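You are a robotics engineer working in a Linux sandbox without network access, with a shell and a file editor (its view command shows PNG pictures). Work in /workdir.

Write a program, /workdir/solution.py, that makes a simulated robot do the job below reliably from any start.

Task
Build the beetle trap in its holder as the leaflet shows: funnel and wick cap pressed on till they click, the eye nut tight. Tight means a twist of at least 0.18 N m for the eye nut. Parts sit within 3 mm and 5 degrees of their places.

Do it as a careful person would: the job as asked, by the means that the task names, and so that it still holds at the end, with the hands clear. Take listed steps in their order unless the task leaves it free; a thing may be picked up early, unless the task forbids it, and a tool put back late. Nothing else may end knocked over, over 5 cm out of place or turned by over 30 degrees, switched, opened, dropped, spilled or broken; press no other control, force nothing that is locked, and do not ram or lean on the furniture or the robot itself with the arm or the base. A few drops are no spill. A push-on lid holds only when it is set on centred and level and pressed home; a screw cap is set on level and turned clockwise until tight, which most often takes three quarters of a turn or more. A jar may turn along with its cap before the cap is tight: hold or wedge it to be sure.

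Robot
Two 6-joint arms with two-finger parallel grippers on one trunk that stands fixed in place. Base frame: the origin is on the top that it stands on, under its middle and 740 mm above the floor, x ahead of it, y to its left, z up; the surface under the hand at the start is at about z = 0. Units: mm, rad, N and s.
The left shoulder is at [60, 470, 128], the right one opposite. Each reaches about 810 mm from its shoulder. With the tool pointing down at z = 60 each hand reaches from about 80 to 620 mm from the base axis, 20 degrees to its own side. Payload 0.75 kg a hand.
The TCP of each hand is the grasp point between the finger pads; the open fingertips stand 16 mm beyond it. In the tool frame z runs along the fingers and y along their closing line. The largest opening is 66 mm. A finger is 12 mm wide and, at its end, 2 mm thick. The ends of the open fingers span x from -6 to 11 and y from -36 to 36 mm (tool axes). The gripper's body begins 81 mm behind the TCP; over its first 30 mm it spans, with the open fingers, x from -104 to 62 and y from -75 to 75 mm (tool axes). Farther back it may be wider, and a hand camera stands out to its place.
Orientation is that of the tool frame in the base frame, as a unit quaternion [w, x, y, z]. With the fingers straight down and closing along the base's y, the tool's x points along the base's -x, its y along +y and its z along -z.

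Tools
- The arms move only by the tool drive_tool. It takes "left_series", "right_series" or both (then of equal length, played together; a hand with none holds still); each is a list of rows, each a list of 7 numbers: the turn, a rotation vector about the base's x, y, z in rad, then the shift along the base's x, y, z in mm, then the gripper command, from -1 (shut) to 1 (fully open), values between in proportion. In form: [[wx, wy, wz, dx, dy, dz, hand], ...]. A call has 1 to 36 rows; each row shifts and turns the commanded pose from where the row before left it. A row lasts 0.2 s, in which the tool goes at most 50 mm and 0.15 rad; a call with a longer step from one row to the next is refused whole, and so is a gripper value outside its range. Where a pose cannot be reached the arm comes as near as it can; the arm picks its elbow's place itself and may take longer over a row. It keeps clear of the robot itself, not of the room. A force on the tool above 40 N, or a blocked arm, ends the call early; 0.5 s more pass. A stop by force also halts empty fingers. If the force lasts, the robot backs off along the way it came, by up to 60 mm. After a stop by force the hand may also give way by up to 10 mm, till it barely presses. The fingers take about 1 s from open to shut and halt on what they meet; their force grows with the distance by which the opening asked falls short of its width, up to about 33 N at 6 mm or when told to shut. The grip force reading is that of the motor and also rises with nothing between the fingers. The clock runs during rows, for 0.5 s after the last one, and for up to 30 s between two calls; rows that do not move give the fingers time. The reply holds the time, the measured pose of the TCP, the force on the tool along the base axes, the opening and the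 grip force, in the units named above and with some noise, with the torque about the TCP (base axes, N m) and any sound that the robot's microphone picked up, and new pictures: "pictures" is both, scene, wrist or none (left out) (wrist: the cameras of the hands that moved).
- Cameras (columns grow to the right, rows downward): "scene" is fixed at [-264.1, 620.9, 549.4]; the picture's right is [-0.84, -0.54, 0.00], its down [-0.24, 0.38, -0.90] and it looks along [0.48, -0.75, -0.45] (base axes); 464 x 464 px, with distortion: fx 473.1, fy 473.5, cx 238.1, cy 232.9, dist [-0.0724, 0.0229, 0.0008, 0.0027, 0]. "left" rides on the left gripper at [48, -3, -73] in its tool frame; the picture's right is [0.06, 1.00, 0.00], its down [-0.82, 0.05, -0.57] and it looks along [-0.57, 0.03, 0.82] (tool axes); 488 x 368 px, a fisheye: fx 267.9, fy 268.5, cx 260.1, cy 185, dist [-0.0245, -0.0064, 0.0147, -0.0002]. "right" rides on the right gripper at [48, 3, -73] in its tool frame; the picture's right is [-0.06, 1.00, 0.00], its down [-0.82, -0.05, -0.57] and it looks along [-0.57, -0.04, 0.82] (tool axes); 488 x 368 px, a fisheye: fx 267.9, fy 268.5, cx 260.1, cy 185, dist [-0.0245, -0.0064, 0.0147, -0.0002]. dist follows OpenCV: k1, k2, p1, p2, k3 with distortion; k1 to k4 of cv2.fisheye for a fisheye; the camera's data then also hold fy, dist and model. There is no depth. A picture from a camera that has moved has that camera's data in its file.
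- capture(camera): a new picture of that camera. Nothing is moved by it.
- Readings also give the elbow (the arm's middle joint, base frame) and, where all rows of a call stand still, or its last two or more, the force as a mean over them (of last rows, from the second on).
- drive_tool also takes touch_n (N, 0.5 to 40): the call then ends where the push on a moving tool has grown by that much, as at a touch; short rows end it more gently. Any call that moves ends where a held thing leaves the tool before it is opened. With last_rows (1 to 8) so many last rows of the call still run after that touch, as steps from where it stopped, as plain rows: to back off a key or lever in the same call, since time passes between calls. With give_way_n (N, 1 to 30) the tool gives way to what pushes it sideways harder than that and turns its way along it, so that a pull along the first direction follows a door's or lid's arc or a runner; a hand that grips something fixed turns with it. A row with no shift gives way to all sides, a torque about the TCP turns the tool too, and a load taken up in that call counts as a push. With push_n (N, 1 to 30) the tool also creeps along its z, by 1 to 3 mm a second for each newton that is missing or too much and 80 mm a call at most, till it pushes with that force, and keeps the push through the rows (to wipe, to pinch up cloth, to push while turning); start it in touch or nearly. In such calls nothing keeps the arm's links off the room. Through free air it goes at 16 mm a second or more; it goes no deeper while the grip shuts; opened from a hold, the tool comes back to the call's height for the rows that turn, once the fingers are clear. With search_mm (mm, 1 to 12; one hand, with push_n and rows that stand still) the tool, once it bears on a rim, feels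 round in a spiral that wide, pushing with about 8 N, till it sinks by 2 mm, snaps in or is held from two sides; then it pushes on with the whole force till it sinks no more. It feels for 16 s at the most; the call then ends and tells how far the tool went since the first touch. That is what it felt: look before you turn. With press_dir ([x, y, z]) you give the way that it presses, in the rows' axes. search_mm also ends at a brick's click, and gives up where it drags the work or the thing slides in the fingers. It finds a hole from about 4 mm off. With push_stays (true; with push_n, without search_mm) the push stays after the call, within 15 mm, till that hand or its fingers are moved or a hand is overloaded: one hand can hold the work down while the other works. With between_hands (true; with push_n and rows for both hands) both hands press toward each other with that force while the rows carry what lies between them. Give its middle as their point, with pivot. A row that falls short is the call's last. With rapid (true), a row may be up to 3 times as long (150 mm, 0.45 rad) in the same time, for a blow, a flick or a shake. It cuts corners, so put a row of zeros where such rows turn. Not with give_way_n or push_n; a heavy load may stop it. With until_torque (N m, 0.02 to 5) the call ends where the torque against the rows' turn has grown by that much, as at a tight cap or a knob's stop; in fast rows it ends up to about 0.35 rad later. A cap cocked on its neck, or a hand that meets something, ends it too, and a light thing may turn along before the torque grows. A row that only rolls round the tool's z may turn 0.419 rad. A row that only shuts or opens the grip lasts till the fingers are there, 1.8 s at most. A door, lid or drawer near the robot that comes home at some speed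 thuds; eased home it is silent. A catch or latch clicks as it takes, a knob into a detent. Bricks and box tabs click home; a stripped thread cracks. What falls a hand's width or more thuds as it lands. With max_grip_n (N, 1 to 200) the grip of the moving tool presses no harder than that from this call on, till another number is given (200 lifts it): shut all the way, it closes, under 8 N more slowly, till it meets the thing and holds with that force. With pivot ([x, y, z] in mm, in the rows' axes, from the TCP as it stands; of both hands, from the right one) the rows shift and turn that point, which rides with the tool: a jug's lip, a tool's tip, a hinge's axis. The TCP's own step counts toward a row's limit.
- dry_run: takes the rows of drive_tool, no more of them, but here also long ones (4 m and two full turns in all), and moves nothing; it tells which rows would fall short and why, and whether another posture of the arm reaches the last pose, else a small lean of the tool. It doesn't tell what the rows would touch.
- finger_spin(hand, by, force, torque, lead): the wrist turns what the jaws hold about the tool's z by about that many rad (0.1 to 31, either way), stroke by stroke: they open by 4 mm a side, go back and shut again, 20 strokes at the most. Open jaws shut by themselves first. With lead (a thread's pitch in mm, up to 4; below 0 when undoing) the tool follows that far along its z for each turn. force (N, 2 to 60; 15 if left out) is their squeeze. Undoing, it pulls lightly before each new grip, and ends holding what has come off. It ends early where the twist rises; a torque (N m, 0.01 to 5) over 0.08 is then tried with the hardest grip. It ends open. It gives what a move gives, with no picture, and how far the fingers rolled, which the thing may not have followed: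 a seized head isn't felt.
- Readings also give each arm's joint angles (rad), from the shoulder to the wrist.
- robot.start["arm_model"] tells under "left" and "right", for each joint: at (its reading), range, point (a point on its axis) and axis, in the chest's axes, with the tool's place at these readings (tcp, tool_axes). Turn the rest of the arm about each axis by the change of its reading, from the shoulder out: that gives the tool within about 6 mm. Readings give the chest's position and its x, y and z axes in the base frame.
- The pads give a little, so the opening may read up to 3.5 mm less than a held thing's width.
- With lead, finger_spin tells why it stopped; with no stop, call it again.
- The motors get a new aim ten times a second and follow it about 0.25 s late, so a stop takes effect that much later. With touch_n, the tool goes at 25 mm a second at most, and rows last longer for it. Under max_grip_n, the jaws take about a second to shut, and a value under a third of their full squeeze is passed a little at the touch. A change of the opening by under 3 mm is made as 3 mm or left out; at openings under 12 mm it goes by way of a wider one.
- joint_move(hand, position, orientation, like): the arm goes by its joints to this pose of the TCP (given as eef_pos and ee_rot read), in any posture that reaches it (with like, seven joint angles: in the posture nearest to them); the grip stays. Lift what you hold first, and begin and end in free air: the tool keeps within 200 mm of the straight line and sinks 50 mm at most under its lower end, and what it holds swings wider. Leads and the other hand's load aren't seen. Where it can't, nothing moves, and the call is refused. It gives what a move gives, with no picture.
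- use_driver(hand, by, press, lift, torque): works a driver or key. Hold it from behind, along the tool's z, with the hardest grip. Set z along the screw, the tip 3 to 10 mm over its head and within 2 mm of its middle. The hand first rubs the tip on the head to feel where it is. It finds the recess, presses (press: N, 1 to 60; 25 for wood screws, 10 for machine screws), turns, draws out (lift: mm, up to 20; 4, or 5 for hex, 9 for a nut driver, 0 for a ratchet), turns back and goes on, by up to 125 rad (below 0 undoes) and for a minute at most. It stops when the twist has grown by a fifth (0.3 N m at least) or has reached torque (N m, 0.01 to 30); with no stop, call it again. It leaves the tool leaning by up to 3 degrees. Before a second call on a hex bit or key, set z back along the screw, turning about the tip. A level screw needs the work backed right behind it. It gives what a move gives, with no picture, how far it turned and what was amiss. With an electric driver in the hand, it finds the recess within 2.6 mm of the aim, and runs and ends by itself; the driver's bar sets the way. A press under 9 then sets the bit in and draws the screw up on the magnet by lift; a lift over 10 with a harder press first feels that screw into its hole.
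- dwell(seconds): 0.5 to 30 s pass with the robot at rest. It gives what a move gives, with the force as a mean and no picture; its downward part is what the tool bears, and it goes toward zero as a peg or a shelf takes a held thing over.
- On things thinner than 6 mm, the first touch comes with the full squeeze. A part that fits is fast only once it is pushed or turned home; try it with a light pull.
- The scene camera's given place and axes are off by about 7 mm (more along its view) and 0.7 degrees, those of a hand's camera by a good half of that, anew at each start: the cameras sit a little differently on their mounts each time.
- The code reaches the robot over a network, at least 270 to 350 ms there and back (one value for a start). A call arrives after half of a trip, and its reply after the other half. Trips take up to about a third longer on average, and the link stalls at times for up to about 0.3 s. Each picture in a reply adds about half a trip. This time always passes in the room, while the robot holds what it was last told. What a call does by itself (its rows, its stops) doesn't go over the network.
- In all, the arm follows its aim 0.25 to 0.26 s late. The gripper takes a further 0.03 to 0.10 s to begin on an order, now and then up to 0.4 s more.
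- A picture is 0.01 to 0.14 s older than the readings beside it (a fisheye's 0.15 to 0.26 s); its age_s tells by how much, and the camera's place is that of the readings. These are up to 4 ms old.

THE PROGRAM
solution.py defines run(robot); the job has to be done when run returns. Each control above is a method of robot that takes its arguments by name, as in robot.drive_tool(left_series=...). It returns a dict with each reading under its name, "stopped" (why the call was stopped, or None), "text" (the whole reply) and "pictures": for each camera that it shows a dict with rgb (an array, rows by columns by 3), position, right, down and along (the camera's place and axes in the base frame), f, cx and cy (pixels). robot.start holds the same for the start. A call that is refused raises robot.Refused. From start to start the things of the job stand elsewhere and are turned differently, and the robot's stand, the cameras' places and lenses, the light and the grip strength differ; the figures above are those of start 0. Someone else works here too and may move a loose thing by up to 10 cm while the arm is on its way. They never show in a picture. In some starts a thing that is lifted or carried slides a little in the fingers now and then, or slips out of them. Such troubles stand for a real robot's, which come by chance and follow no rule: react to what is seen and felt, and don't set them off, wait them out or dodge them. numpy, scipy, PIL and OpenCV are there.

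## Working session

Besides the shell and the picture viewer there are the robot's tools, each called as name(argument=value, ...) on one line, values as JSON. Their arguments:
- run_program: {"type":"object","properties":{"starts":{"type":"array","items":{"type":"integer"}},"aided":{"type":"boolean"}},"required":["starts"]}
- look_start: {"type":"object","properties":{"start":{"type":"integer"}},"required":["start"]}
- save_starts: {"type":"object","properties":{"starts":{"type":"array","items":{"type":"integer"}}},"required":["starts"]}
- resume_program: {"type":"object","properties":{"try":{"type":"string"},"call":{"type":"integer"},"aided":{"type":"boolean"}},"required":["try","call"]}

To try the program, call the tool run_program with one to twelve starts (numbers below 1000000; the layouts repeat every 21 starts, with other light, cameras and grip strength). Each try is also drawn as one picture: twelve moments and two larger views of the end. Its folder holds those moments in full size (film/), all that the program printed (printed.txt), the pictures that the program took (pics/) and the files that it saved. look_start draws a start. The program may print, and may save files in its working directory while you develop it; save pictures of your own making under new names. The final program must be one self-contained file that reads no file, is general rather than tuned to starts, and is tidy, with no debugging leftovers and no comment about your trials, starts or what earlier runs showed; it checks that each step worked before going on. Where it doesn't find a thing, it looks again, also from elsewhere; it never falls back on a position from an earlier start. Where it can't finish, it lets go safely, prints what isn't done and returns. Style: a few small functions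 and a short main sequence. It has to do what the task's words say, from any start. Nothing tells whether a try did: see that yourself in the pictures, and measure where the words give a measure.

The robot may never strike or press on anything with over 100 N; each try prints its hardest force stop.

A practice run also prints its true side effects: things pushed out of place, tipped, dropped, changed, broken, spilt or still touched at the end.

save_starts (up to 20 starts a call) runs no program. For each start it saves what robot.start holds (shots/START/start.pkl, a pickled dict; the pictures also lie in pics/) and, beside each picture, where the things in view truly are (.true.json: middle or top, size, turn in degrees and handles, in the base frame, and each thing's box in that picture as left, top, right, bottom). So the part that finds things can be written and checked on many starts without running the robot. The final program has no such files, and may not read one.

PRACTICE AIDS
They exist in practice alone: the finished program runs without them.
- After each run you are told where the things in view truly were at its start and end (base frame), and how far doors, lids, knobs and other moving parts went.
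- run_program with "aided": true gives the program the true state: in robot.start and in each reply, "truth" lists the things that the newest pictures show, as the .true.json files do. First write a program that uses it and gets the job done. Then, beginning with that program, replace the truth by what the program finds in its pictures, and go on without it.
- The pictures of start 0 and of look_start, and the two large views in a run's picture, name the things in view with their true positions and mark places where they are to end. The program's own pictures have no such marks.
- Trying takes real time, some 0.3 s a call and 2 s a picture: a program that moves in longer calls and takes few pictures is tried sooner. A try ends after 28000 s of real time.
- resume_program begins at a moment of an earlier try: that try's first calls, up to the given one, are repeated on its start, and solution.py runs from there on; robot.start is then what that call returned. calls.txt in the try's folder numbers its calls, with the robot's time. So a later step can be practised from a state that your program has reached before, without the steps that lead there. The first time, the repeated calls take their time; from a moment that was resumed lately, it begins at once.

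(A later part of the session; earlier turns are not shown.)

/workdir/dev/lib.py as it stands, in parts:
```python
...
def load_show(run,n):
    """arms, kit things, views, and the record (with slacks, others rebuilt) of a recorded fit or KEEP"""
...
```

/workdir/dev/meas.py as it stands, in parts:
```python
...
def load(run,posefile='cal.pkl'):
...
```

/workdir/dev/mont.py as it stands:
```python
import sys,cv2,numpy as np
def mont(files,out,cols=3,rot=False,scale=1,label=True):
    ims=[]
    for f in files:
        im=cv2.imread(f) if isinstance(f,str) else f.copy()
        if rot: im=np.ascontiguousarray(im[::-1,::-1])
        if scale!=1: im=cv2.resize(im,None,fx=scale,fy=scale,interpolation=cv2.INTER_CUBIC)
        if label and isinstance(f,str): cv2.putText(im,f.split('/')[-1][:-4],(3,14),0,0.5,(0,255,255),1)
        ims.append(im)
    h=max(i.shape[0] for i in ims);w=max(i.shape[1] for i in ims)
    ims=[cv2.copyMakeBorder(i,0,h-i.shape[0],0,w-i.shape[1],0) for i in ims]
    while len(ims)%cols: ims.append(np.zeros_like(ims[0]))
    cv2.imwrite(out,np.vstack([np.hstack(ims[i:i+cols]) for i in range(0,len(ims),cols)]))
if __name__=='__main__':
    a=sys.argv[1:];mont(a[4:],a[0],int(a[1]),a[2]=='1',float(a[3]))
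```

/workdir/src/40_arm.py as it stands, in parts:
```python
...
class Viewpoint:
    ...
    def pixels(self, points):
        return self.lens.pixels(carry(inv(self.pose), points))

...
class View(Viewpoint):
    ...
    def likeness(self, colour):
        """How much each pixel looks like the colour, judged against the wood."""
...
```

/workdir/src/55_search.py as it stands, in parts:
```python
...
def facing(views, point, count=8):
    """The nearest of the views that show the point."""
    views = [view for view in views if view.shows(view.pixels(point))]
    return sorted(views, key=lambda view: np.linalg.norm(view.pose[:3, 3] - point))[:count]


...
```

```bash
cd /workdir && cat src/75_handling.py src/80_joining.py
```

```text
# ---------------------------------------------------------------- planning a part's way to its seat
# A way is the list of a part's poses from free air to where it is left.

APPROACH = 70.
Move = collections.namedtuple("Move", "arm grip way")


def down_to(pose):
    return [shift(z=50) @ pose, pose]


def slant(tool):
    return np.arccos(np.clip(-tool[2, 2], -1, 1)) / DEG


@functools.cache
def hand_tree(width):
    return cKDTree(hand_points(width)[0])


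def hands_meet(giver, taker):
    """Whether two hands are in each other's way as one takes a part over from the other."""
    tree = hand_tree(opening(giver))
    poses = [shift(z=a) @ inv(giver.pose) @ taker.pose @ shift(z=-b) for a, b in ((0, 0), (0, 35), (35, 0))]
    return any(tree.query(carry(pose, tree.data), distance_upper_bound=12)[0].min() < 12 for pose in poses)


class Planner:
    """Chooses arms and grips that move a part with the most room to spare."""

    def __init__(self, arms, part):
        self.arms, self.part, self.rooms = arms, part, {}
        self.spaces = {arm: Space(arm, [part], alone=True) for arm in arms}
        self.held = [(arm, Grip(inv(arm.hold), arm.held_width, 0.)) for arm in arms if arm.load is part]

    def room(self, arm, grip, way):
        """Room for a hand that holds the part along the way, and comes or goes at its end."""
        key = arm, id(grip), np.array(way).tobytes()
        if key not in self.rooms:
            held = [(pose @ grip.pose, grip.width) for pose in way]
            free = [(held[-1][0] @ shift(z=-back), opening(grip)) for back in (0, APPROACH / 2, APPROACH)]
            self.rooms[key] = self.spaces[arm].room(held + free) if slant(held[-1][0]) < 110 else -1.
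        return self.rooms[key]

    def moves(self, start, ways):
        """Feasible moves with their costs and merits, the cheapest first; start or ways may be None."""
        held, options = self.held if start is self.part.pose else [], []
        for (arm, grip), way in itertools.product(held or itertools.product(self.arms, self.part.grips), ways or [None]):
            legs = ([] if way is None else [way]) + ([] if start is None or held else [down_to(start)])
            cost = grip.cost + sum(slant(leg[-1] @ grip.pose) for leg in legs) / 40 + (arm.side == "left")
            options.append((cost, legs, Move(arm, grip, way)))
        for cost, legs, move in sorted(options, key=lambda option: option[0]):
            if all(self.room(move.arm, move.grip, leg) > 1.5 for leg in legs):
                yield cost, min([7.] + [self.room(move.arm, move.grip, leg) for leg in legs]) - cost, move

    def best(self, start, ways):
        best = -np.inf, None
        for cost, merit, move in self.moves(start, ways):
            if 7 - cost <= best[0]:
                break
            best = max(best, (merit, move), key=lambda b: b[0])
        return best[1]

    def is_free(self, pose):
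        points, holder = carry(pose, self.part.shape.cloud), named(self.arms[0].things, "holder")
        return (self.spaces[self.arms[0]].tree.query(points)[0].min() > 35
                and np.linalg.norm(points[:, :2] - holder.pose[:2, 3], axis=1).min() > 110)

    def places(self, ways, later=None):
        """Ways down to free places from which the part can go on along one of the ways (in a later planner's world)."""
        later, found, stands = later or self, [], self.part.stands or [grounded(self.part.shape, self.part.pose)]
        for _ in range(200):
            stand = stands[RANDOM.integers(len(stands))]
            pose = shift(*RANDOM.uniform([130, -450], [480, 150])) @ about(Z_AXIS, RANDOM.uniform(0, 360)) @ stand
            if len(found) < 12 and self.is_free(pose) and next(later.moves(pose, ways), None):
                found.append(down_to(pose))
        return found

    def over_table(self, ways, later=None):
        """The first of the moves that lead to one of the ways by setting the part down in between."""
        for _ in range(2):
            ways, later = self.places(ways, later), None
            move = ways and self.best(self.part.pose, ways)
            if move or not ways:
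                return move

    def meeting(self, giver, taker):
        """A pose in the air where one hand can take the part from the other, or None."""
        if hands_meet(giver.grip, taker.grip):
            return None
        a, b = giver.grip.pose[:3, 2], taker.grip.pose[:3, 2]
        own, across = inv(frame(a - b, a + b, self.part.shape.middle)), taker.arm.shoulder - giver.arm.shoulder
        poses = [frame(unit(across) + RANDOM.normal(size=3) * .3, [.3, 0, -1] + RANDOM.normal(size=3) * .4,
                       RANDOM.uniform([200, -100, 170], [420, 150, 330])) @ own for _ in range(150)]
        eases = [min(ease(move.arm, joints_for(move.arm.shoulder, pose @ move.grip.pose)) for move in (giver, taker))
                 for pose in poses]
        for k in np.argsort(eases)[::-1][:25]:
            load = carry(poses[k], self.part.shape.cloud)
            if eases[k] > 25 and self.spaces[giver.arm].around(load) > 19 and all(
                    self.room(move.arm, move.grip, [poses[k]]) > 14 for move in (giver, taker)):
                return poses[k]

    def chain(self, giver, takers, handovers):
        """Moves from the giver to one of the takers with so many handovers in the air, or None."""
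        spares = [Move(giver.arm.other, grip, None) for grip in self.part.spare_grips if takers]
        for taker in takers if handovers == 1 else spares:
            pose = self.meeting(giver, taker)
            rest = pose is not None and ([taker] if handovers == 1 else self.chain(taker, takers, handovers - 1))
            if rest:
                return [giver._replace(way=[pose]), *rest]

    def relay(self, ways):
        """Moves from hand to hand, the last along one of the ways; or None."""
        givers, takers = ([move for *_, move in sorted(self.moves(*ends), key=lambda m: -m[1])]
                          for ends in ((self.part.pose, None), (None, ways)))
        for handovers, tries in ((1, [takers[:8], takers[8:]]), (2, [takers[:8]]), (3, [takers[:8]])):
            for some, giver in itertools.product(tries, givers if handovers == 1 else givers[:10]):
                moves = self.chain(giver, [t for t in some if (t.arm is giver.arm) == (handovers == 2)], handovers)
                if moves:
                    return moves


# ---------------------------------------------------------------- taking things and setting them down

def holds(arm, width):
    return max(width - 5, .6) < arm.width < width + 2.5


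def spinning(part):
    """Neither the table nor the fingers keep a round part from turning about its axis."""
    return Slack([part], part.pose, 0, (0, 0, {NUT: 10, STRAINER: 8, ROOF: 3}.get(part.shape, 0)))


def in_hand(arm):
    """How the load may have slid between the pads."""
    return [Slack([arm.load], arm.pose, (3, .5, 3), (.5, 6, .5)), spinning(arm.load)]


def recheck(arm, part):
    """Look if the part is still where it was thought to be, and correct its pose."""
    if part is arm.other.load:
        slacks = [*in_hand(arm.other), loose([part], 2, 2, .5, .5)]
    elif part.slot is not None:
        fins = [thing for thing in known(arm.things) if thing.slot is not None]
        slacks = [Slack([part], part.pose, (1, .3, .1), (1, .2, .3)),
                  loose([*fins, named(arm.things, "rack")], 3, 1, .3, 1.5)]
    else:
        slacks = [loose([part], 4, .7, .7, 6), spinning(part)]
    result = fit(slacks, [arm.look()], known(arm.things), 8, view_slack=(.2, .05))
    if result.support[part] < (min(part.sure, .45) if part.last_pose is None and part.slot is None else .3):
        raise Trouble("the handover failed") if arm.other.load else Lost(part, "is not where it was")
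    adopt(result)


def watch_hold(arm):
    """Correct the hold by what the own camera shows of it."""
    result = fit(in_hand(arm), [arm.look()], known(arm.things) + arm.body(), 6, view_slack=(.4, .1))
    if result.support[arm.load] > .33:
        arm.carry(arm.load, inv(arm.pose) @ result.poses[arm.load])


def grasp(arm, part, grip):
    arm.fingers = 1.
    travel(arm, arm.joints_at(part.pose @ grip.pose @ shift(z=-APPROACH)))
    planned, planned_grip = part.pose, grip.pose
    recheck(arm, part)
    if part.round:
        grip = grip._replace(pose=turn([0, 0, -gap(shift(), inv(planned) @ part.pose)[5]]) @ grip.pose)
    arm.set_fingers(opening(grip))
    if all(arm.move(part.pose @ grip.pose @ shift(z=-back)) for back in (25, 8, 0)):
        DBG("take", gap(part.pose @ grip.pose, arm.pose))
        arm.set_fingers(0., max_grip_n=part.squeeze)
    DBG("grip", part.name, arm.width, grip.width, arm.reply[arm.side + "_gripper_force"])
    if not holds(arm, grip.width):
        arm.set_fingers(opening(grip))
        arm.move(part.pose @ grip.pose @ shift(z=-APPROACH))
        part.grips = [g._replace(cost=g.cost + 2 * (apart(g.pose, planned_grip)[1] < 25)) for g in part.grips]
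        raise Trouble(f"the hand missed the {part.name}")
    slip = gap(shift(), inv(arm.pose) @ part.pose @ grip.pose) * [1, 0, 1, 0, 1, 0]
    arm.carry(part, nudge(shift(), slip) @ inv(grip.pose))
    arm.held_width, part.slot = grip.width, None


def take(arm, part, grip):
    park(arm.other)
    if arm.load is not part:
        grasp(arm, part, grip)
        arm.glide(shift(z=50) @ arm.pose)


def take_over(arm, grip, pose):
    giver, part = arm.other, arm.other.load
    travel(giver, giver.joints_at(pose @ inv(giver.hold)))
    grasp(arm, part, grip)
    let_go(giver)
    giver.move(giver.pose @ shift(z=-35))


def let_go(arm):
    """Open the fingers a little and draw them back."""
    arm.set_fingers(arm.width + 12)
    arm.carry(None)
    arm.move(arm.pose @ shift(z=-30))


def set_down(arm, pose):
    part = arm.load
    travel(arm, arm.joints_at(shift(z=50) @ pose @ inv(arm.hold)))
    watch_hold(arm)
    tool = pose @ inv(arm.hold)
    for height in (15, 5):
        arm.move(shift(z=height) @ tool)
    arm.glide(shift(z=-1.5) @ tool, 3.)
    DBG("set down", gap(tool, arm.pose))
    let_go(arm)
    part.pose = pose


def shift_over_table(part, move):
    if not move:
        raise Trouble(f"no hand can bring the {part.name} to its place")
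    DBG("over table", part.name, move.arm.side, move.way[-1][:3, 3])
    take(move.arm, part, move.grip)
    set_down(move.arm, move.way[-1])


def fetch(arms, part, ways):
    """Get the part into a hand that can bring it along one of the ways; returns that move."""
    for _ in range(4):
        planner = Planner(arms, part)
        move = planner.best(part.pose, ways)
        moves = [move] if move else part.spare_grips and planner.relay(ways)
        if moves:
            DBG("moves", part.name, *[(m.arm.side, round(slant(m.way[-1] @ m.grip.pose))) for m in moves])
            take(moves[0].arm, part, moves[0].grip)
            for giver, taker in itertools.pairwise(moves):
                take_over(taker.arm, taker.grip, giver.way[-1])
            return moves[-1]
        shift_over_table(part, part.stands and planner.over_table(ways))
    raise Trouble(f"the {part.name} does not get nearer to its place")


def withdraw(arm):
    """Draw an empty hand straight back from what is near it, and then up, as far as there is room."""
    for step in range(0 if arm.load else 7):
        space = Space(arm)
        now = space.clearance(arm.joints, arm.width)
        pose = arm.pose @ shift(z=-25) if now < 10 and step < 3 else shift(z=35) @ arm.pose
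        q = arm.joints_at(pose)
        if (now < 10 or pose[2, 3] < 260) and ease(arm, q) > 0 and space.clearance(q, arm.width) > min(10, now - 1):
            arm.move(pose)


def put_down(arms):
    """Set down what a hand still holds: on a free place, or else as low as it gets."""
    for arm in (arm for arm in arms if arm.load):
        with contextlib.suppress(Trouble):
            shift_over_table(arm.load, Planner(arms, arm.load).over_table(None))
        if arm.load:
            part, lowest = arm.load, carry(arm.load.pose, arm.load.shape.cloud)[:, 2].min()
            arm.move(shift(z=-lowest) @ arm.pose, touch_n=8)
            let_go(arm)
            raise Lost(part, "was let go")


# ---------------------------------------------------------------- joining parts

class Joint:
    """A part and its seats on the base. Offsets are poses of the part in its seat's axes.

    entry: the height at which the two first meet; mouth: where that is on the base; clicks: it has a catch.
    """
    MISSES = [(0, 0, 0), (0, 0, 0), (1, 1, 2), (-1, -1, -2), (1, -1, -3), (-1, 1, 3)]

    def __init__(self, part, base, seats, entry, mouth=None, clicks=False):
        self.part, self.base, self.seats, self.entry, self.clicks = part, base, seats, entry, clicks
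        self.arm, self.seat, self.mouth, self.done = None, seats[0], mouth or (0, 0, entry), False

    @property
    def way(self):
        return [shift(z=self.entry + 13), shift(z=self.entry / 2), shift()]

    @property
    def ways(self):
        return [[self.base.pose @ seat @ offset for offset in self.way] for seat in self.seats]

    @property
    def offset(self):
        return inv(self.base.pose @ self.seat) @ self.part.pose

    @property
    def trap(self):
        return [thing for thing in self.arm.things if thing.joined]

    def hunches(self, things):
        """Where a lost part is most likely to be, but for on the table."""
        last = self.part.last_pose
        if last is None:
            return []
        seat = self.base.pose @ self.seat
        return [seat, last] if np.linalg.norm((last - seat)[:2, 3]) < 25 else [last]

    def built(self):
        return {thing: inv(self.base.pose) @ thing.pose for thing in self.trap if thing is not self.part}

    def rebuild(self, built):
        """Let all that is joined follow the base to its corrected pose."""
        for thing, pose in built.items():
            thing.pose = self.base.pose @ pose

    def tool_at(self, offset):
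        return self.base.pose @ self.seat @ offset @ inv(self.arm.hold)

    def sits(self, within=2.5):
        """Whether the part is neither too high, aside nor askew; the seat itself keeps it from being too low."""
        x, y, z = carry(self.offset, self.part.shape.middle) - self.part.shape.middle
        askew = apart(shift(), self.offset)[1] if self.part.shape is FIN else tilt_of(self.offset)
        return max(np.hypot(x, y) - .5, z) < within and askew < 4

    def base_slacks(self, *riders):
        """The fins hide the funnel's post, so they stand in for it."""
        fins = [thing for thing in self.trap if thing.shape is FIN and self.base.shape is FUNNEL]
        return [loose([self.base, *fins, *riders], 1.5, 1, .25 if self.base.shape is HOLDER else .6, 1),
                *[Slack([fin], fin.pose, (1, .3, .3), (.3, .5, .5)) for fin in fins]]

    def swept(self):
        """The part and the arm that holds it, at the places that they are yet to pass."""
        tools = [self.tool_at(offset) for offset in self.way]
        tools += [tools[-1] @ shift(z=-back) for back in (30, 65)]
        return [*[Thing("part", self.part.shape, pose=tool @ self.arm.hold) for tool in tools[:-2]],
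                *[link for tool in tools for link in self.arm.body(self.arm.joints_at(tool))]]

    def measure(self, slacks, own, count):
        """Fit part and base to the own hand's picture and to some from the other hand."""
        arm, others, built = self.arm, known(self.arm.things) + self.arm.body(), self.built()
        target, avoid = carry(self.base.pose @ self.seat, self.mouth), self.swept() if arm.load else ()
        result = fit(slacks, [own, *observe(arm.other, target, slacks, others, count, [own], avoid)], others, 7)
        if min(result.support[self.part], result.support[self.base]) < .25:
            return False
        adopt(result)
        self.rebuild(built)
        DBG("measured", self.part.name, gap(shift(), self.offset))
        return True

    def sight(self, count):
        """Measure how the held part lies to the base; tells if both were seen."""
        arm, part, own = self.arm, self.part, self.arm.look()
        seen = self.measure([*in_hand(arm), *self.base_slacks(), Slack([part, own], arm.pose, 2, .5)], own, count)
        arm.carry(part, inv(arm.pose) @ part.pose)
        return seen

    def check(self):
        """Measure if the part that was let go sits as it should."""
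        for count in (1, 3):
            slacks = [loose([self.part], 1.5, 1.5, 1, 1.5), spinning(self.part), *self.base_slacks(self.part)]
            if self.measure(slacks, self.arm.look(), count) and self.sits():
                return True
        return False

    def follow(self, offsets, stride=3.):
        """Go through these offsets, as long as nothing holds the part up."""
        for offset in offsets:
            free = self.arm.move(self.tool_at(offset), stride) and np.hypot(*(self.offset - offset)[:2, 3]) < 8
            DBG("follow", offset[:3, 3], gap(offset, self.offset))
            if not free or offset[2, 3] < min(self.offset[2, 3] - 4.5, self.entry):
                self.arm.relax()
                return False
        return True

    def lower(self, x, y, yaw):
        miss = shift(x, y) @ about(Z_AXIS, yaw)
        heights = [self.entry + 9, self.entry + 6, self.entry + 3, max(self.entry - 7, 2)]
        return (self.follow([shift(z=height) @ miss for height in heights])
                and self.follow([shift(z=height) for height in np.arange(self.entry - 17, 2, -10)]))

    def press(self):
        """Press the part home, if need be till it clicks; tells if it got there."""
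        arm, down = self.arm, -self.base.pose[:3, 2]
        for force in (10, 21, 28, 34) if self.clicks else (4,):
            free = arm.push(self.tool_at(shift()), force * down, self.part.pose[:3, 3])
            height = self.offset[2, 3]
            DBG("press", force, gap(shift(), self.offset), arm.reply[arm.side + "_wrist_force"])
            if arm.clicked or not free or height > 5:
                break
        arm.relax()
        DBG("relaxed", gap(shift(), self.offset), arm.reply[arm.side + "_wrist_force"])
        return arm.clicked if self.clicks else height < 2.5

    def back_off(self):
        """Draw the part straight up from where it is, till it is clear of the base."""
        tool = self.arm.pose
        for height in np.arange(10, self.way[0][2, 3] - self.offset[2, 3] + 5, 10):
            self.arm.move(shift(z=height) @ tool, 4.)

    def bring(self, arms):
        move = fetch(arms, self.part, self.ways)
        self.arm, self.seat = move.arm, inv(self.base.pose) @ move.way[-1]
        travel(self.arm, self.arm.joints_at(self.tool_at(shift(z=10) @ self.way[0])))

    def insert(self):
        self.arm.clicked = False
        for miss in self.MISSES:
            self.arm.move(self.tool_at(self.way[0]), 6.)
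            if not self.sight(2):
                raise Trouble(f"the {self.part.name} does not show as it should in the hand")
            if self.lower(*miss) and self.press() or self.sight(1) and self.sits(4) and self.press():
                return
            self.back_off()
        raise Trouble(f"the {self.part.name} does not go in")

    def place(self, arms):
        self.bring(arms)
        self.insert()
        let_go(self.arm)
        self.arm.move(self.arm.pose @ shift(z=-35))
        if not (self.check() or self.clicks):
            raise Trouble(f"the {self.part.name} does not sit as it should")
        self.part.joined = True

    def finish(self, arms):
        """The seats are all alike, so the part counts as sitting in the first."""
        self.part.pose = self.base.pose @ self.seats[0]

    def locate(self, arms):
        if self.part.pose is None:
            find_again(arms, self.part, self.hunches(arms[0].things))

    def make(self, arms):
        self.locate(arms)
        if not self.part.joined:
            self.place(arms)
        self.finish(arms)
        self.done = True


class FinJoint(Joint):
    """A fin goes into the post's groove with its lower corner first, and then down into the rim's fork."""

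    @staticmethod
    def tipped(x, y, z):
        return shift(x - 33, y, z) @ about(Y_AXIS, 2.5) @ shift(33)

    @property
    def way(self):
        return [self.tipped(15, 0, 40), shift(1, 0, 25), shift()]

    def hunches(self, things):
        slots = [named(things, "rack").pose @ shift(0, y, 8) for y in SLOTS]
        fins = [thing for thing in known(things) if thing.shape is FIN]
        return super().hunches(things) + [slot for slot in slots if all(apart(slot, f.pose)[0] > 20 for f in fins)]

    def lower(self, x, y, yaw):
        if not self.follow([self.tipped(out, y, 38) for out in (11.5, 9.5, 7.5)]):
            return False
        zigzag = [(5, 0, 37), (4, 1.2, 35), (3, -1.2, 33), (2, 1.8, 31), (1.5, -1.8, 29), (1.5, 0, 27)]
        self.arm.play([self.arm.joints_at(self.tool_at(self.tipped(*step))) for step in np.repeat(zigzag, 2, 0)])
        swung = shift(-33) @ about(Z_AXIS, yaw) @ shift(33)
        return self.follow([shift(.5, 0, 18) @ swung, shift(z=13) @ swung, shift(z=9.5) @ swung, shift(z=1) @ swung])


class RoofJoint(Joint):
    """The roof's square hole takes the stud first; the stud then shows in it, and tells where the post is."""

    def find_stud(self):
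        view, roof = self.arm.look(), self.part
        seen = refine([loose([roof], 1, 1, 1, 1)], [view], self.arm.body(), (4, 3, 2, 2), (.01, .01)).poses[roof]
        tip = carry(seen @ inv(roof.pose) @ self.base.pose, (0, 0, 198))
        away = unit((tip - view.pose[:3, 3]) * [1, 1, 0])
        rim = np.array([carry(about(Z_AXIS, angle), away) for angle in range(-105, 106, 15)])
        steps = np.mgrid[-4:4.1:.2, -4:4.1:.2, 0:1].reshape(3, -1).T
        inner, outer = (sample(view.likeness("red"), view.pixels(tip + steps[:, None] + rim * radius)).mean(1)
                        for radius in (2.5, 3.5))
        DBG("stud", steps[(outer - inner).argmax()], (outer - inner).max(), gap(shift(), self.offset))
        if (outer - inner).max() > .6:
            for thing in self.trap:
                thing.pose = shift(*steps[(outer - inner).argmax()]) @ thing.pose

    def lower(self, x, y, yaw):
        if not self.follow([shift(x, y, height) for height in (40.5, 37.5, 34.5, 24.5)]):
            return False
        for twist in (0, 0, 2, -2, 4, -4):
            self.follow([shift(z=height) @ about(Z_AXIS, twist) for height in (20.5, 16.5)])
            self.find_stud()
            if self.follow([shift(z=height) @ about(Z_AXIS, twist) for height in (16, 5)]):
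                return True
        return False
```

```bash
cd /workdir && cat src/82_nut.py src/90_main.py; cat dev/h.py dev/full.py dev/surv.py dev/lib.py dev/fs.sh dev/lg.sh dev/st.py dev/sh.py dev/sub.py
```

```text
class NutJoint(Joint):
    """The nut is set on the stud from the side, and then turned from above by its eye, half a turn at a time."""
    THREAD, TORQUE, EYE = 3.5, .33, 6.2

    def stand(self, height=0.):
        """A posture with a finger on either side of the eye, leaning no more than the reach demands."""
        point = carry(self.base.pose @ self.seat, (0, 0, 38.5 + height))
        out = unit((point - self.arm.shoulder) * [1, 1, 0])
        for lean in np.arange(0, .6, .01):
            tools = [frame(way * self.part.pose[:3, 0], lean * out - Z_AXIS, point) for way in (1, -1)]
            q = min((self.arm.joints_at(tool) for tool in tools), key=lambda q: abs(q[5] + 1.3))
            if ease(self.arm, q) > 3:
                return q
        raise Trouble("the nut is out of reach from above")

    def find_eye(self):
        """Measure from the own hand how the nut is turned, and how far it has come down."""
        view, built = self.arm.look(), self.built()
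        height = np.clip(self.offset[2, 3], -self.THREAD, 0)
        self.part.pose = self.base.pose @ self.seat @ frame(self.offset[:3, 0], Z_AXIS, (0, 0, height))
        slacks = [loose([self.part], .2, .7, .3, 26), loose([self.base, self.part], 1.5, 1, .5, 1)]
        result = fit(slacks, [view], known(self.arm.things), 5, .45)
        if min(result.support.values()) < .25:
            raise Trouble("the nut does not show on the stud")
        adopt(result)
        self.rebuild(built)
        DBG("eye", gap(shift(), self.offset))

    def twist(self, angle, stride):
        """Roll the hand clockwise; tells if the twist ended that."""
        arm, start = self.arm, self.arm.joints[5]
        rolls = np.arange(stride / 2, min(angle, HIGHEST[5] - .05 - start), stride)
        arm.play([arm.goal + np.eye(6)[5] * roll for roll in rolls], until_torque=self.TORQUE)
        turned = arm.joints[5] - start
        DBG("twist", turned / DEG, gap(arm.tool_at(self.stand()), arm.pose)[:3], arm.reply[arm.side + "_torque"][2], arm.reply[arm.side + "_wrist_force"], arm.width)
        self.part.pose = self.part.pose @ turn([0, 0, -turned]) @ shift(z=-turned / 2 / np.pi)
        return "torque" in arm.stop

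    def stroke(self):
        """Grip the eye, turn it, let go and roll back; tells if it is tight, which takes two stops by the twist."""
        arm = self.arm
        arm.goal = (arm.goal + arm.joints) / 2
        arm.play(swing(arm.goal, self.stand()), moving=False)
        arm.set_fingers(0., max_grip_n=200)
        DBG("grip", arm.width, gap(arm.tool_at(self.stand()), arm.pose), arm.reply[arm.side + "_torque"][2], arm.reply[arm.side + "_wrist_force"])
        tight = holds(arm, self.EYE) and self.twist(np.pi, .09) and self.twist(.6, .03)
        arm.set_fingers(OPEN)
        arm.play(swing(arm.goal, np.r_[arm.goal[:5], self.stand()[5]]))
        self.find_eye()
        return tight

    def finish(self, arms):
        self.arm = arm = min(arms, key=lambda a: np.linalg.norm(a.shoulder - self.part.middle))
        park(arm.other)
        arm.fingers = 1.
        travel(arm, self.stand(45))
        for height in (30, 15, 4):
            arm.move(arm.tool_at(self.stand(height)))
        self.find_eye()
        arm.move(arm.tool_at(self.stand()))
        tight = any(self.stroke() for _ in range(20))
        for height in (10, 25, 45):
            arm.move(arm.tool_at(self.stand(height)))
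        if not (tight and self.check() and self.offset[2, 3] < -1.5):
            raise Trouble("the nut is not tight")


# ---------------------------------------------------------------- the job

def set_up(robot):
    things = [*fixtures(), *make_parts(), Thing("holder", HOLDER, "brown"), Thing("rack", RACK, "brown"),
              Thing("leaflet", LEAFLET, "pale")]
    arms = left, right = Arm(robot, "left", things), Arm(robot, "right", things)
    left.other, right.other = right, left
    return arms, things


def leaflet_steps(things):
    holder, jar, strainer, funnel, roof, nut, vial, cap = (
        named(things, name) for name in "holder jar strainer funnel roof nut vial cap".split())
    spins = [about(Z_AXIS, angle) for angle in range(0, 360, 30)]
    return [Joint(jar, holder, [shift(z=8) @ Q for Q in QUARTERS], 28),
            Joint(strainer, jar, [shift(z=3) @ Q for Q in QUARTERS], 72),
            Joint(funnel, jar, [shift(z=66.5) @ Q for Q in QUARTERS], 8.5, clicks=True),
            *[FinJoint(named(things, f"fin {k}"), funnel, [Q @ shift(39, 0, 42.5)], 0, (-10, 0, 60))
              for k, Q in enumerate(QUARTERS, 1)],
            RoofJoint(roof, funnel, [shift(z=160.5) @ about(Z_AXIS, -90)], 31.5),
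            NutJoint(nut, roof, [shift(z=27.5) @ spin for spin in spins], 10),
            Joint(vial, roof, [shift(30, -30, -28.5) @ spin for spin in spins], 41),
            Joint(cap, vial, [shift(z=50.5) @ spin for spin in spins], 10, clicks=True)]


@contextlib.contextmanager
def imagined(steps):
    """The parts as they will be after these steps."""
    poses = {step.part: step.part.pose for step in steps}
    for step in steps:
        step.part.pose = step.base.pose @ step.seats[0]
    yield
    for part, pose in poses.items():
        part.pose = pose


def make_room(arms, steps):
    """Move parts aside that lie where the trap is to stand, or that it would keep the hands from."""
    site = steps[0].base.pose[:2, 3]
    for k, step in enumerate(steps):
        part = step.part
        if part.lost:
            step.locate(arms)
        if k and part.stands and part.pose is not None and np.linalg.norm(part.middle[:2] - site) < 260:
            with imagined(steps[:k]):
                later, ways = Planner(arms, part), step.ways
            on_site = np.linalg.norm(part.middle[:2] - site) < 70
            if on_site or not (later.best(part.pose, ways) or later.over_table(ways)):
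                shift_over_table(part, Planner(arms, part).over_table(ways, later))


def persist(arms, action, tries=7):
    """Carry out the action; after a trouble get clear, look for what is lost, and try again."""
    for attempt in range(1, tries + 1):
        try:
            for arm in arms if attempt > 1 else ():
                withdraw(arm)
            if attempt in (4, 6):
                put_down(arms)
            return action()
        except Trouble as trouble:
            DBG("TROUBLE", trouble)
            print(f"{trouble}{'; trying again' * (attempt < tries)}")
    raise Trouble("giving up")


def build(arms, things, steps):
    views = first_survey(arms)
    calibrate(arms, views)
    find_all(views, things)
    KEEP(views, arms)
    persist(arms, lambda: find_site(arms, things))
    CHECKPOINT(arms, "found")
    with contextlib.suppress(Trouble):
        persist(arms, lambda: make_room(arms, steps), 3)
    for step in steps:
        persist(arms, functools.partial(step.make, arms))
        CHECKPOINT(arms, step.part.name.replace(" ", ""))


def run(robot):
    arms, things = set_up(robot)
    steps = leaflet_steps(things)
    try:
        build(arms, things, steps)
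    except Exception as error:
        DBG(traceback.format_exc())
        print(f"Stopped: {error}")
    with contextlib.suppress(Trouble):
        put_down(arms)
    for arm in arms:
        with contextlib.suppress(Trouble):
            withdraw(arm)
            park(arm)
    missing = [step.part.name for step in steps if not step.done]
    print("Not fitted: " + ", ".join(missing) if missing else "The trap is built.")


import pickle,os,time,re,traceback
np.set_printoptions(precision=1,suppress=True,linewidth=200)
_T0=time.time();_N=[0,0];_log=open('dbg.txt','a')
def _f(a):
    if isinstance(a,np.ndarray) and a.shape==(6,):return '['+' '.join('%.1f'%x for x in a*[1,1,1,57.3,57.3,57.3])+']'
    if isinstance(a,(np.ndarray,list,tuple)) and np.ndim(a)==1 and not any(isinstance(x,str) for x in a):return '['+' '.join('%.1f'%x for x in a)+']'
    if isinstance(a,(float,np.floating)):return '%.2f'%a
    return str(a)
def DBG(*a):print('c%d'%_N[0],*map(_f,a),file=_log,flush=True)
import inspect
_TRUTH={};_EST={};_THINGS=[]
_NAMES={'jar':'catch jar','strainer':'drain strainer','fin':'trap fin','roof':'trap roof','vial':'lure vial','funnel':'trap funnel','nut':'eye nut','cap':'wick cap','rack':'fin rack','leaflet':'trap leaflet'}
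_SHAPES={v:k for k,v in list(globals().items()) if isinstance(v,Shape)}|{FINGERS[0]:'FINGERS[0]',FINGERS[1]:'FINGERS[1]'}
def truth_of(name,mid,age=8):
    c=_TRUTH.get(_NAMES.get(name.split()[0]),(0,[]))
    return min(c[1],key=lambda t:np.linalg.norm(t['centre']-mid),default=None) if c[0]>=_N[0]-age else None
def terr(t,pose):
    mid=carry(pose,t.shape.middle);tr=truth_of(t.name,mid)
    if not tr:return ''
    yaw=(np.arctan2(pose[1,0],pose[0,0])/DEG-tr['yaw']+45)%90-45 if tr['tilt']<12 and t.shape not in(VIAL,CAP) else 0
    return 'E<%.0f %.0f %.0f t%.0f y%.0f>'%(*(mid-tr['centre']),tilt_of(pose)-tr['tilt'],yaw)
def draw_fit(views,things,others,poses,label,size=480):
    homes={m:m.pose for m in poses};ims=[]
    for m in poses:m.pose=poses[m]
    for v in views:
        uv=[seen_edges(v,t,[*things,*others,*v.hands])[1] for t in things]
        al=uv[0] if len(uv[0]) else v.pixels(things[0].middle)[None]
        c=(al.max(0)+al.min(0))/2;h=np.clip((al.max(0)-al.min(0)).max()*.6+25,70,190)
        s=size/(2*h)*(-1 if v.pose[2,1]>0 else 1);M=np.array([[s,0,size/2-s*c[0]],[0,s,size/2-s*c[1]]])
        im=cv2.warpAffine(np.ascontiguousarray(v.rgb[...,::-1]),M,(size,size),flags=cv2.INTER_CUBIC);im=(255*(im/255.)**.75).astype(np.uint8)
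        for u,col in zip(uv,itertools.cycle([(255,255,0),(0,255,0),(0,255,255)])):
            for p in (u@M[:,:2].T+M[:,2]):cv2.circle(im,tuple(int(x*8) for x in p),5,col,-1,cv2.LINE_AA,3)
        cv2.putText(im,'%s %s'%(label,v.arm.side),(3,14),0,.5,(0,255,255),1);ims.append(im)
    for m in poses:m.pose=homes[m]
    return ims
def pack(views,things):
    T=lambda t:(t.name,_SHAPES.get(t.shape),t.colour,t.pose)
    return dict(things=[T(t) for t in things],views=[dict(side=v.arm.side,rgb=v.rgb,pose=v.pose,joints=v.joints,masked=v.masked,hands=[T(t) for t in v.hands]) for v in views],
      arms={v.arm.side:(v.arm.errors,v.arm.wood) for v in views},truth=_TRUTH,call=_N[0])
_fit=fit
def fit(slacks,views,others,*a,**k):
    c0=time.process_time();r=_fit(slacks,views,others,*a,**k);c0=time.process_time()-c0;_N[1]+=1
    st=inspect.stack(0);tag=st[2 if st[1].function=='measure' else 1].function;things=things_in(slacks);al=list(dict.fromkeys([*things,*others]));mem=[*al,*views]
    pickle.dump(pack(views,al)|dict(tag=tag,args=(a,k),others=[al.index(t) for t in others],slacks=[([mem.index(m) for m in s.members],s.axes,s.sizes) for s in slacks],result={mem.index(m):p for m,p in r.poses.items()}),open('show_%03d.pkl'%_N[1],'wb'))
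    ims=draw_fit(views,things,others,r.poses,'%d c%d %s'%(_N[1],_N[0],tag))
    if ims:cv2.imwrite('show_%03d_%s.jpg'%(_N[1],tag),np.hstack(ims),[cv2.IMWRITE_JPEG_QUALITY,90])
    M=lambda t,p:p@shift(*t.shape.middle)
    DBG('#%d'%_N[1],tag,things[0].name,*['%d'%(100*s) for s in r.support.values()],gap(M(things[0],things[0].pose),M(things[0],r.poses[things[0]])),*[terr(t,r.poses[t]) for t in things[:2]],'%ds'%c0)
    return r
class Counted:
    def __init__(s,robot):s.r=robot;s.start=robot.start;s.Refused=robot.Refused
    def __getattr__(s,name):
        def call(**k):
            r=getattr(s.r,name)(**k);_N[0]+=1
            if r.get('truth') and name=='capture':
                new={}
                for t in r['truth']:new.setdefault(t['name'],[]).append(t)
                _TRUTH.update({k:(_N[0],v) for k,v in new.items()})
                pickle.dump((_N[0],r['truth'],{t.name:t.pose for t in _THINGS}),open('truth.pkl','ab'))
                for t in known(_THINGS):
                    tr=t.name in _NAMES and truth_of(t.name,t.middle,0)
                    if tr:
                        d=tr['centre']-t.middle
                        if np.linalg.norm(d-_EST.get(t.name,0))>12 and np.linalg.norm(d)>12:DBG('EVENT',t.name,'truly off by',d,'tilt',tr['tilt'])
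                        _EST[t.name]=d
            if r.get('stopped'):DBG('STOPPED',r['stopped'])
            m=re.search(r'(?m)^.*out of reach.*$',r.get('text') or '')
            if m:DBG('REACH',m.group(0)[55:200])
            m=re.search(r'(?im)^.*(sound|heard|click|thud).*$',r.get('text') or '')
            if m:DBG('SOUND',m.group(0)[:200])
            return r
        return call
_KEEP=('held_width','errors','heading','wood','fingers','hold','goal','aim','mount','lens','read','width')
def CHECKPOINT(arms,tag):
    st=dict(n=_N[0],arms=[{k:(getattr(a,k) if k!='lens' else a.lens.__dict__) for k in _KEEP}|{'load':a.load and a.load.name} for a in arms],things={t.name:t.pose for t in arms[0].things},joined=[t.name for t in arms[0].things if t.joined],slots={t.name:t.slot for t in arms[0].things})
    pickle.dump(st,open('ck_%s.pkl'%tag,'wb'));DBG('CHECKPOINT',tag,'t=%d real=%d cpu=%d'%(arms[1].reply['t'],time.time()-_T0,time.process_time()))
def KEEP(views,arms):
    _N[1]+=1;DBG('KEEP',_N[1]);pickle.dump(pack(views,known(arms[0].things)),open('show_%03d.pkl'%_N[1],'wb'))
_set_up=set_up
def set_up(robot):
    arms,things=_set_up(robot);_THINGS[:]=things;return arms,things
def START():return int(re.search(r'start(\d+)',os.getcwd()).group(1))
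def begin(robot,ck=None):
    robot=Counted(robot);s=START()
    if ck:
        live=robot.start;robot.start=pickle.load(open('/workdir/data/s0/start.pkl','rb'))
    arms,things=set_up(robot)
    if ck:
        st=pickle.load(open('/workdir/runs/'+ck,'rb'));_N[0]=st['n']
        for t in things:t.pose=st['things'].get(t.name);t.joined=t.name in st.get('joined',());t.slot=st['slots'][t.name] if 'slots' in st else None if t.joined else t.slot
        for a,d in zip(arms,st['arms']):
            for k in _KEEP:
                if k!='lens' and k in d:setattr(a,k,d[k])
            if 'aim' not in d:
                a.aim=q=a.goal+a.lead(a.goal);T=links(a.shoulder,q)[3]
                a.note(robot.joint_move(hand=a.side,position=T[:3,3].tolist(),orientation=np.roll(Rotation.from_matrix(T[:3,:3]).as_quat(),1).tolist(),like=[q[0],q[1],0,q[2],q[3],q[4],q[5]]))
            a.load=d['load'] and named(things,d['load'])
    else:
        st=pickle.load(open(f'/workdir/data/world{s}.pkl','rb'))
        for t in things:t.pose=st['things'].get(t.name)
        for a,e,w in zip(arms,st['errors'],st['wood']):a.errors,a.wood=e,w
        for a in arms:a.move(shift(z=max(0.,290-a.pose[2,3]))@a.pose)
    return arms,things
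_note=Arm.note
def _noted(s,r):s.reply=r;_note(s,r)
Arm.note=_noted
_play=Arm.play;_J=open('joints.txt','a')
def _logged(s,path,*a,**k):
    g0,h0,q0=s.goal,s.heading,s.joints;ok=_play(s,path,*a,**k)
    if len(path):print(_N[0],int(s.side=='right'),int(ok),len(path),int(s.load is not None),*np.round(np.r_[q0,g0,h0,s.goal,s.heading,s.joints],5),file=_J,flush=True)
    return ok
Arm.play=_logged
_run=run
def run(robot):
    try:_run(Counted(robot))
    except Exception:DBG(traceback.format_exc())
def run(robot):
    try:
        arms,things=set_up(Counted(robot));views=first_survey(arms)
        try:calibrate(arms,views);find_all(views,things)
        finally:KEEP(views,arms);CHECKPOINT(arms,'found')
    except Exception:DBG(traceback.format_exc())
"""offline loading of the sources and of recorded runs"""
import pickle,sys,time,glob,os
sys.path.insert(0,'/workdir/dev')
from mont import mont
for f in sorted(glob.glob('/workdir/src/*.py')):exec(compile(open(f).read(),f,'exec'))
np.set_printoptions(precision=2,suppress=True,linewidth=170)
import traceback
DBG=SHOW=CHECKPOINT=KEEP=lambda *a:None
class FakeRobot:
    def __init__(s,start):s.start=start
def load_survey(s,fresh=False):
    L=pickle.load(open(f'/workdir/data/s{s}/log.pkl','rb'));r=FakeRobot(pickle.load(open(f'/workdir/data/s{s}/start.pkl','rb')))
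    things=[];arms=[Arm(r,'left',things),Arm(r,'right',things)];arms[0].other,arms[1].other=arms[::-1];views=[View(arms[l['side']=='right'],l['reply']['pictures'][l['side']]) for l in L]
    f=f'/workdir/data/calib{s}.pkl'
    if fresh or not os.path.exists(f):
        calibrate(arms,views);pickle.dump(([a.errors for a in arms],[v.pose for v in views]),open(f,'wb'))
    else:
        E,P=pickle.load(open(f,'rb'))
        for a,e in zip(arms,E):a.errors=e;learn_looks(a,[v for v in views if v.arm is a])
        for v,p in zip(views,P):v.pose=p
    truth={}
    for l in L:
        for t in l['reply'].get('truth',[]):truth[(t['name'],tuple(t['centre']) if t['name']=='trap fin' else 0)]=t
    return arms,views,list(truth.values())
SHAPES={'catch jar':JAR,'drain strainer':STRAINER,'trap fin':FIN,'trap roof':ROOF,'lure vial':VIAL,'trap funnel':FUNNEL,'eye nut':NUT,'wick cap':CAP}
def overlay(v,things,size=400,half=None,others=(),label='',draw=True):
    uv=[seen_edges(v,t,[*things,*others,*v.hands])[1] for t in things];al=np.vstack(uv)
    if not len(al):al=v.pixels(things[0].middle)[None]
    if half==0:al=uv[0] if len(uv[0]) else al
    c=(al.max(0)+al.min(0))/2;h=half or (al.max(0)-al.min(0)).max()*.55+6
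    s=size/(2*h)*(-1 if v.pose[2,1]>0 else 1);M=np.array([[s,0,size/2-s*c[0]],[0,s,size/2-s*c[1]]])
    im=cv2.warpAffine(np.ascontiguousarray(v.rgb[...,::-1]),M,(size,size),flags=cv2.INTER_CUBIC);im=(255*(im/255.)**.75).astype(np.uint8)
    for u,col in zip(uv,itertools.cycle([(255,255,0),(0,255,0),(0,255,255),(255,128,128)])):
        for p in (u@M[:,:2].T+M[:,2])[:9999*draw]:cv2.circle(im,tuple(int(x*8) for x in p),6,col,-1,cv2.LINE_AA,3)
    cv2.putText(im,str(label),(3,14),0,.45,(0,255,255),1);return im
def true_pose(t):
    n=t['name'];c=t['centre'];T=shift(*c)@about(Z_AXIS,t['yaw'])
    if n=='eye nut':return T@about(X_AXIS,t['tilt'])@shift(0,0,-25.5)
    if t['tilt']>2:return None
    return T@shift(0,0,-t['size'][2]/2)
def load_world(s):
    r=FakeRobot(pickle.load(open(f'/workdir/data/s{s}/start.pkl','rb')));arms,things=set_up(r);st=pickle.load(open(f'/workdir/data/world{s}.pkl','rb'))
    for t in things:t.pose=st['things'].get(t.name)
    for a,e,w in zip(arms,st['errors'],st['wood']):a.errors,a.wood=e,w
    return arms,things
def load_show(run,n):
    """arms, kit things, views, and the record (with slacks, others rebuilt) of a recorded fit or KEEP"""
    d=pickle.load(open(f'/workdir/runs/{run}/show_{n:03d}.pkl','rb'))
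    f=f'/workdir/runs/{run}/start.pkl'
    r=FakeRobot(pickle.load(open(f if os.path.exists(f) else '/workdir/data/s0/start.pkl','rb')));arms,things=set_up(r)
    ck=glob.glob(f'/workdir/runs/{run}/ck_*.pkl')
    if ck and not os.path.exists(f):
        for a,x in zip(arms,pickle.load(open(ck[0],'rb'))['arms']):a.lens.__dict__=x['lens'];a.mount=x['mount']
    def T(t):
        name,shape,colour,pose=t
        for k in things:
            if k.name==name and k.pose is None or k.name==name and not isinstance(k,Part):k.pose=pose;return k
        return Thing(name,eval(shape) if shape else None,colour,pose)
    al=[T(t) for t in d['things']]
    for a in arms:
        if a.side in d['arms']:a.errors,a.wood=d['arms'][a.side]
    views=[]
    for v in d['views']:
        a=arms[v['side']=='right']
        V=View(a,dict(r.start['pictures'][a.side],rgb=v['rgb']),[Thing(t[0],eval(t[1]),None,t[3]) for t in v['hands']]);V.pose=v['pose'];V.joints=v['joints'];V.masked=v['masked'];views.append(V)
    mem=[*al,*views];d['all']=al
    if 'slacks' in d:
        S=[]
        for m,axes,sizes in d['slacks']:
            k=Slack([mem[i] for i in m],axes,0,0);k.sizes=sizes;S.append(k)
        d['slacks']=S;d['others']=[al[i] for i in d['others']];d['result']={mem[i]:p for i,p in d['result'].items()}
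    return arms,things,views,d
def build_to(things,last):
    """nominal poses of the trap up to and including the named part"""
    N=lambda k:named(things,k);H=N('holder').pose;H=min((H@Q for Q in QUARTERS),key=lambda T:-T[0,0]);F=H@shift(z=74.5);R=F@about(Z_AXIS,-90)@shift(z=160.5)
    for n,p in [('jar',H@shift(z=8)),('strainer',H@shift(z=11)),('funnel',F),*[(f'fin {k+1}',F@QUARTERS[k]@shift(39,0,42.5)) for k in range(4)],('roof',R),('nut',R@shift(z=24)),('vial',R@shift(30,-30,-29)),('cap',R@shift(30,-30,21))]:
        N(n).pose=p;N(n).joined=True
        if n==last:break
    return N
#!/bin/bash
for d in /workdir/runs/$1_*; do echo "${d##*start} $(awk '$2=="KEEP"{exit} $2=="find"{n=$3;v=$4;if(n=="fin"){v=$5};printf "%s %s ",substr(n,1,4),substr(v,3)} /Trouble|Error/{printf "%s",$0}' $d/dbg.txt)"; done
#!/bin/bash
# lg.sh RUN from to [extra exclude regexp]
awk -v a=$2 -v b=$3 '{n=substr($1,2)+0} /^c[0-9]/&&n>=a&&n<=b' /workdir/runs/$1/dbg.txt | grep -vE "^c[0-9]+ (take|relaxed|KEEP|${4:-zzz})" | sed -E 's/False \[0.0 0.0 0.0 0.0 0.0 0.0\]//; s/-0\.0/0/g; s/0\.0 /0 /g; s/; the commanded.*//; s/\(the readings.*//' | cut -c1-175
"""st.py RUN : attempts per part, troubles"""
import sys,glob,re,collections
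for f in sorted(glob.glob(f'/workdir/runs/{sys.argv[1]}_*/dbg.txt')):
    out=[];n=collections.Counter()
    for l in open(f):
        w=l.split()
        if len(w)<2:continue
        if w[1][0]=='#' and w[2] in('sight','check'):n[w[2][0]]+=1
        if w[1] in('sought','twist','TROUBLE'):n[{'sought':'k','twist':'w','TROUBLE':'T'}[w[1]]]+=1
        if w[1]=='CHECKPOINT':
            x=''.join(f'{k}{v}' for k,v in n.items() if v>1 or k in 'kT')
            if x:out.append(w[2]+':'+x)
            n.clear()
    print(f.split('start')[1].split('/')[0],*out,'| rest',dict(n) or '')
import sys,glob,cv2,numpy as np
# sh.py RUN n1 n2 ... [cN columns] [sN tile size] : stack show pictures
run=sys.argv[1];ims=[];cols=4;size=400
for a in sys.argv[2:]:
    if a.startswith('c'):cols=int(a[1:]);continue
    if a.startswith('s'):size=int(a[1:]);continue
    if '_' in a:run=a;continue
    f=glob.glob(f'/workdir/runs/{run}/show_{int(a):03d}_*.jpg')
    if not f:print('no',a);continue
    im=cv2.imread(f[0]);ims+=[im[:,k:k+480] for k in range(0,im.shape[1],480)]
while len(ims)%cols:ims.append(0*ims[0])
ims=[cv2.resize(i,(size,size),interpolation=cv2.INTER_AREA) for i in ims]
cv2.imwrite('/workdir/m.png',np.vstack([np.hstack(ims[i:i+cols]) for i in range(0,len(ims),cols)]))
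def sub(f,a,b,n=1):
    f='/workdir/src/'+f+'.py'*(not f.endswith('.py')) if '/' not in f else f
    s=open(f).read();assert s.count(a)>=1,(f,a);open(f,'w').write(s.replace(a,b) if n==0 else s.replace(a,b,n))
```

```bash
cd /workdir && export OMP_NUM_THREADS=1 OPENBLAS_NUM_THREADS=1 && cat > dev/c1.py <<'EOF'
from lib import *
def truth(run):
    out={}
    with open(f'/workdir/runs/{run}/truth.pkl','rb') as f:
        while True:
            try:n,tr,_=pickle.load(f)
            except EOFError:break
            if n>60:break
            for t in tr:out[(t['name'],tuple(t['centre']) if t['name']=='trap fin' else 0)]=t
    return list(out.values())
if __name__=='__main__':
    ims=[]
    for run in sys.argv[1:]:
        arms,things,views,d=load_show(run,1)
        tr=[t for t in truth(run) if t['name']=='trap fin']
        c=np.mean([t['centre'] for t in tr],0)+[0,0,20]
        for v in facing(views,c,6)[:6:2]:
            uv=v.pixels(c);M=np.array([[1.,0,100-uv[0]],[0,1,100-uv[1]]])
            lk=np.uint8(255*np.dstack([v.likeness('pale'),v.likeness('brown'),v.likeness('red')]))
            ims+=[cv2.warpAffine(np.ascontiguousarray(x),M,(200,200)) for x in (v.rgb[...,::-1],lk)]
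    cv2.imwrite('/workdir/m.png',np.vstack([np.hstack(ims[i:i+6]) for i in range(0,len(ims),6)]))
EOF
ls runs/045_start155; cd dev && python c1.py 045_start155 041_start34 045_start157 045_start129 045_start101
```

```text
calls.txt
ck_found.pkl
dbg.txt
film
film.png
joints.txt
pics
printed.txt
show_001.pkl
solution.py
truth.pkl
```

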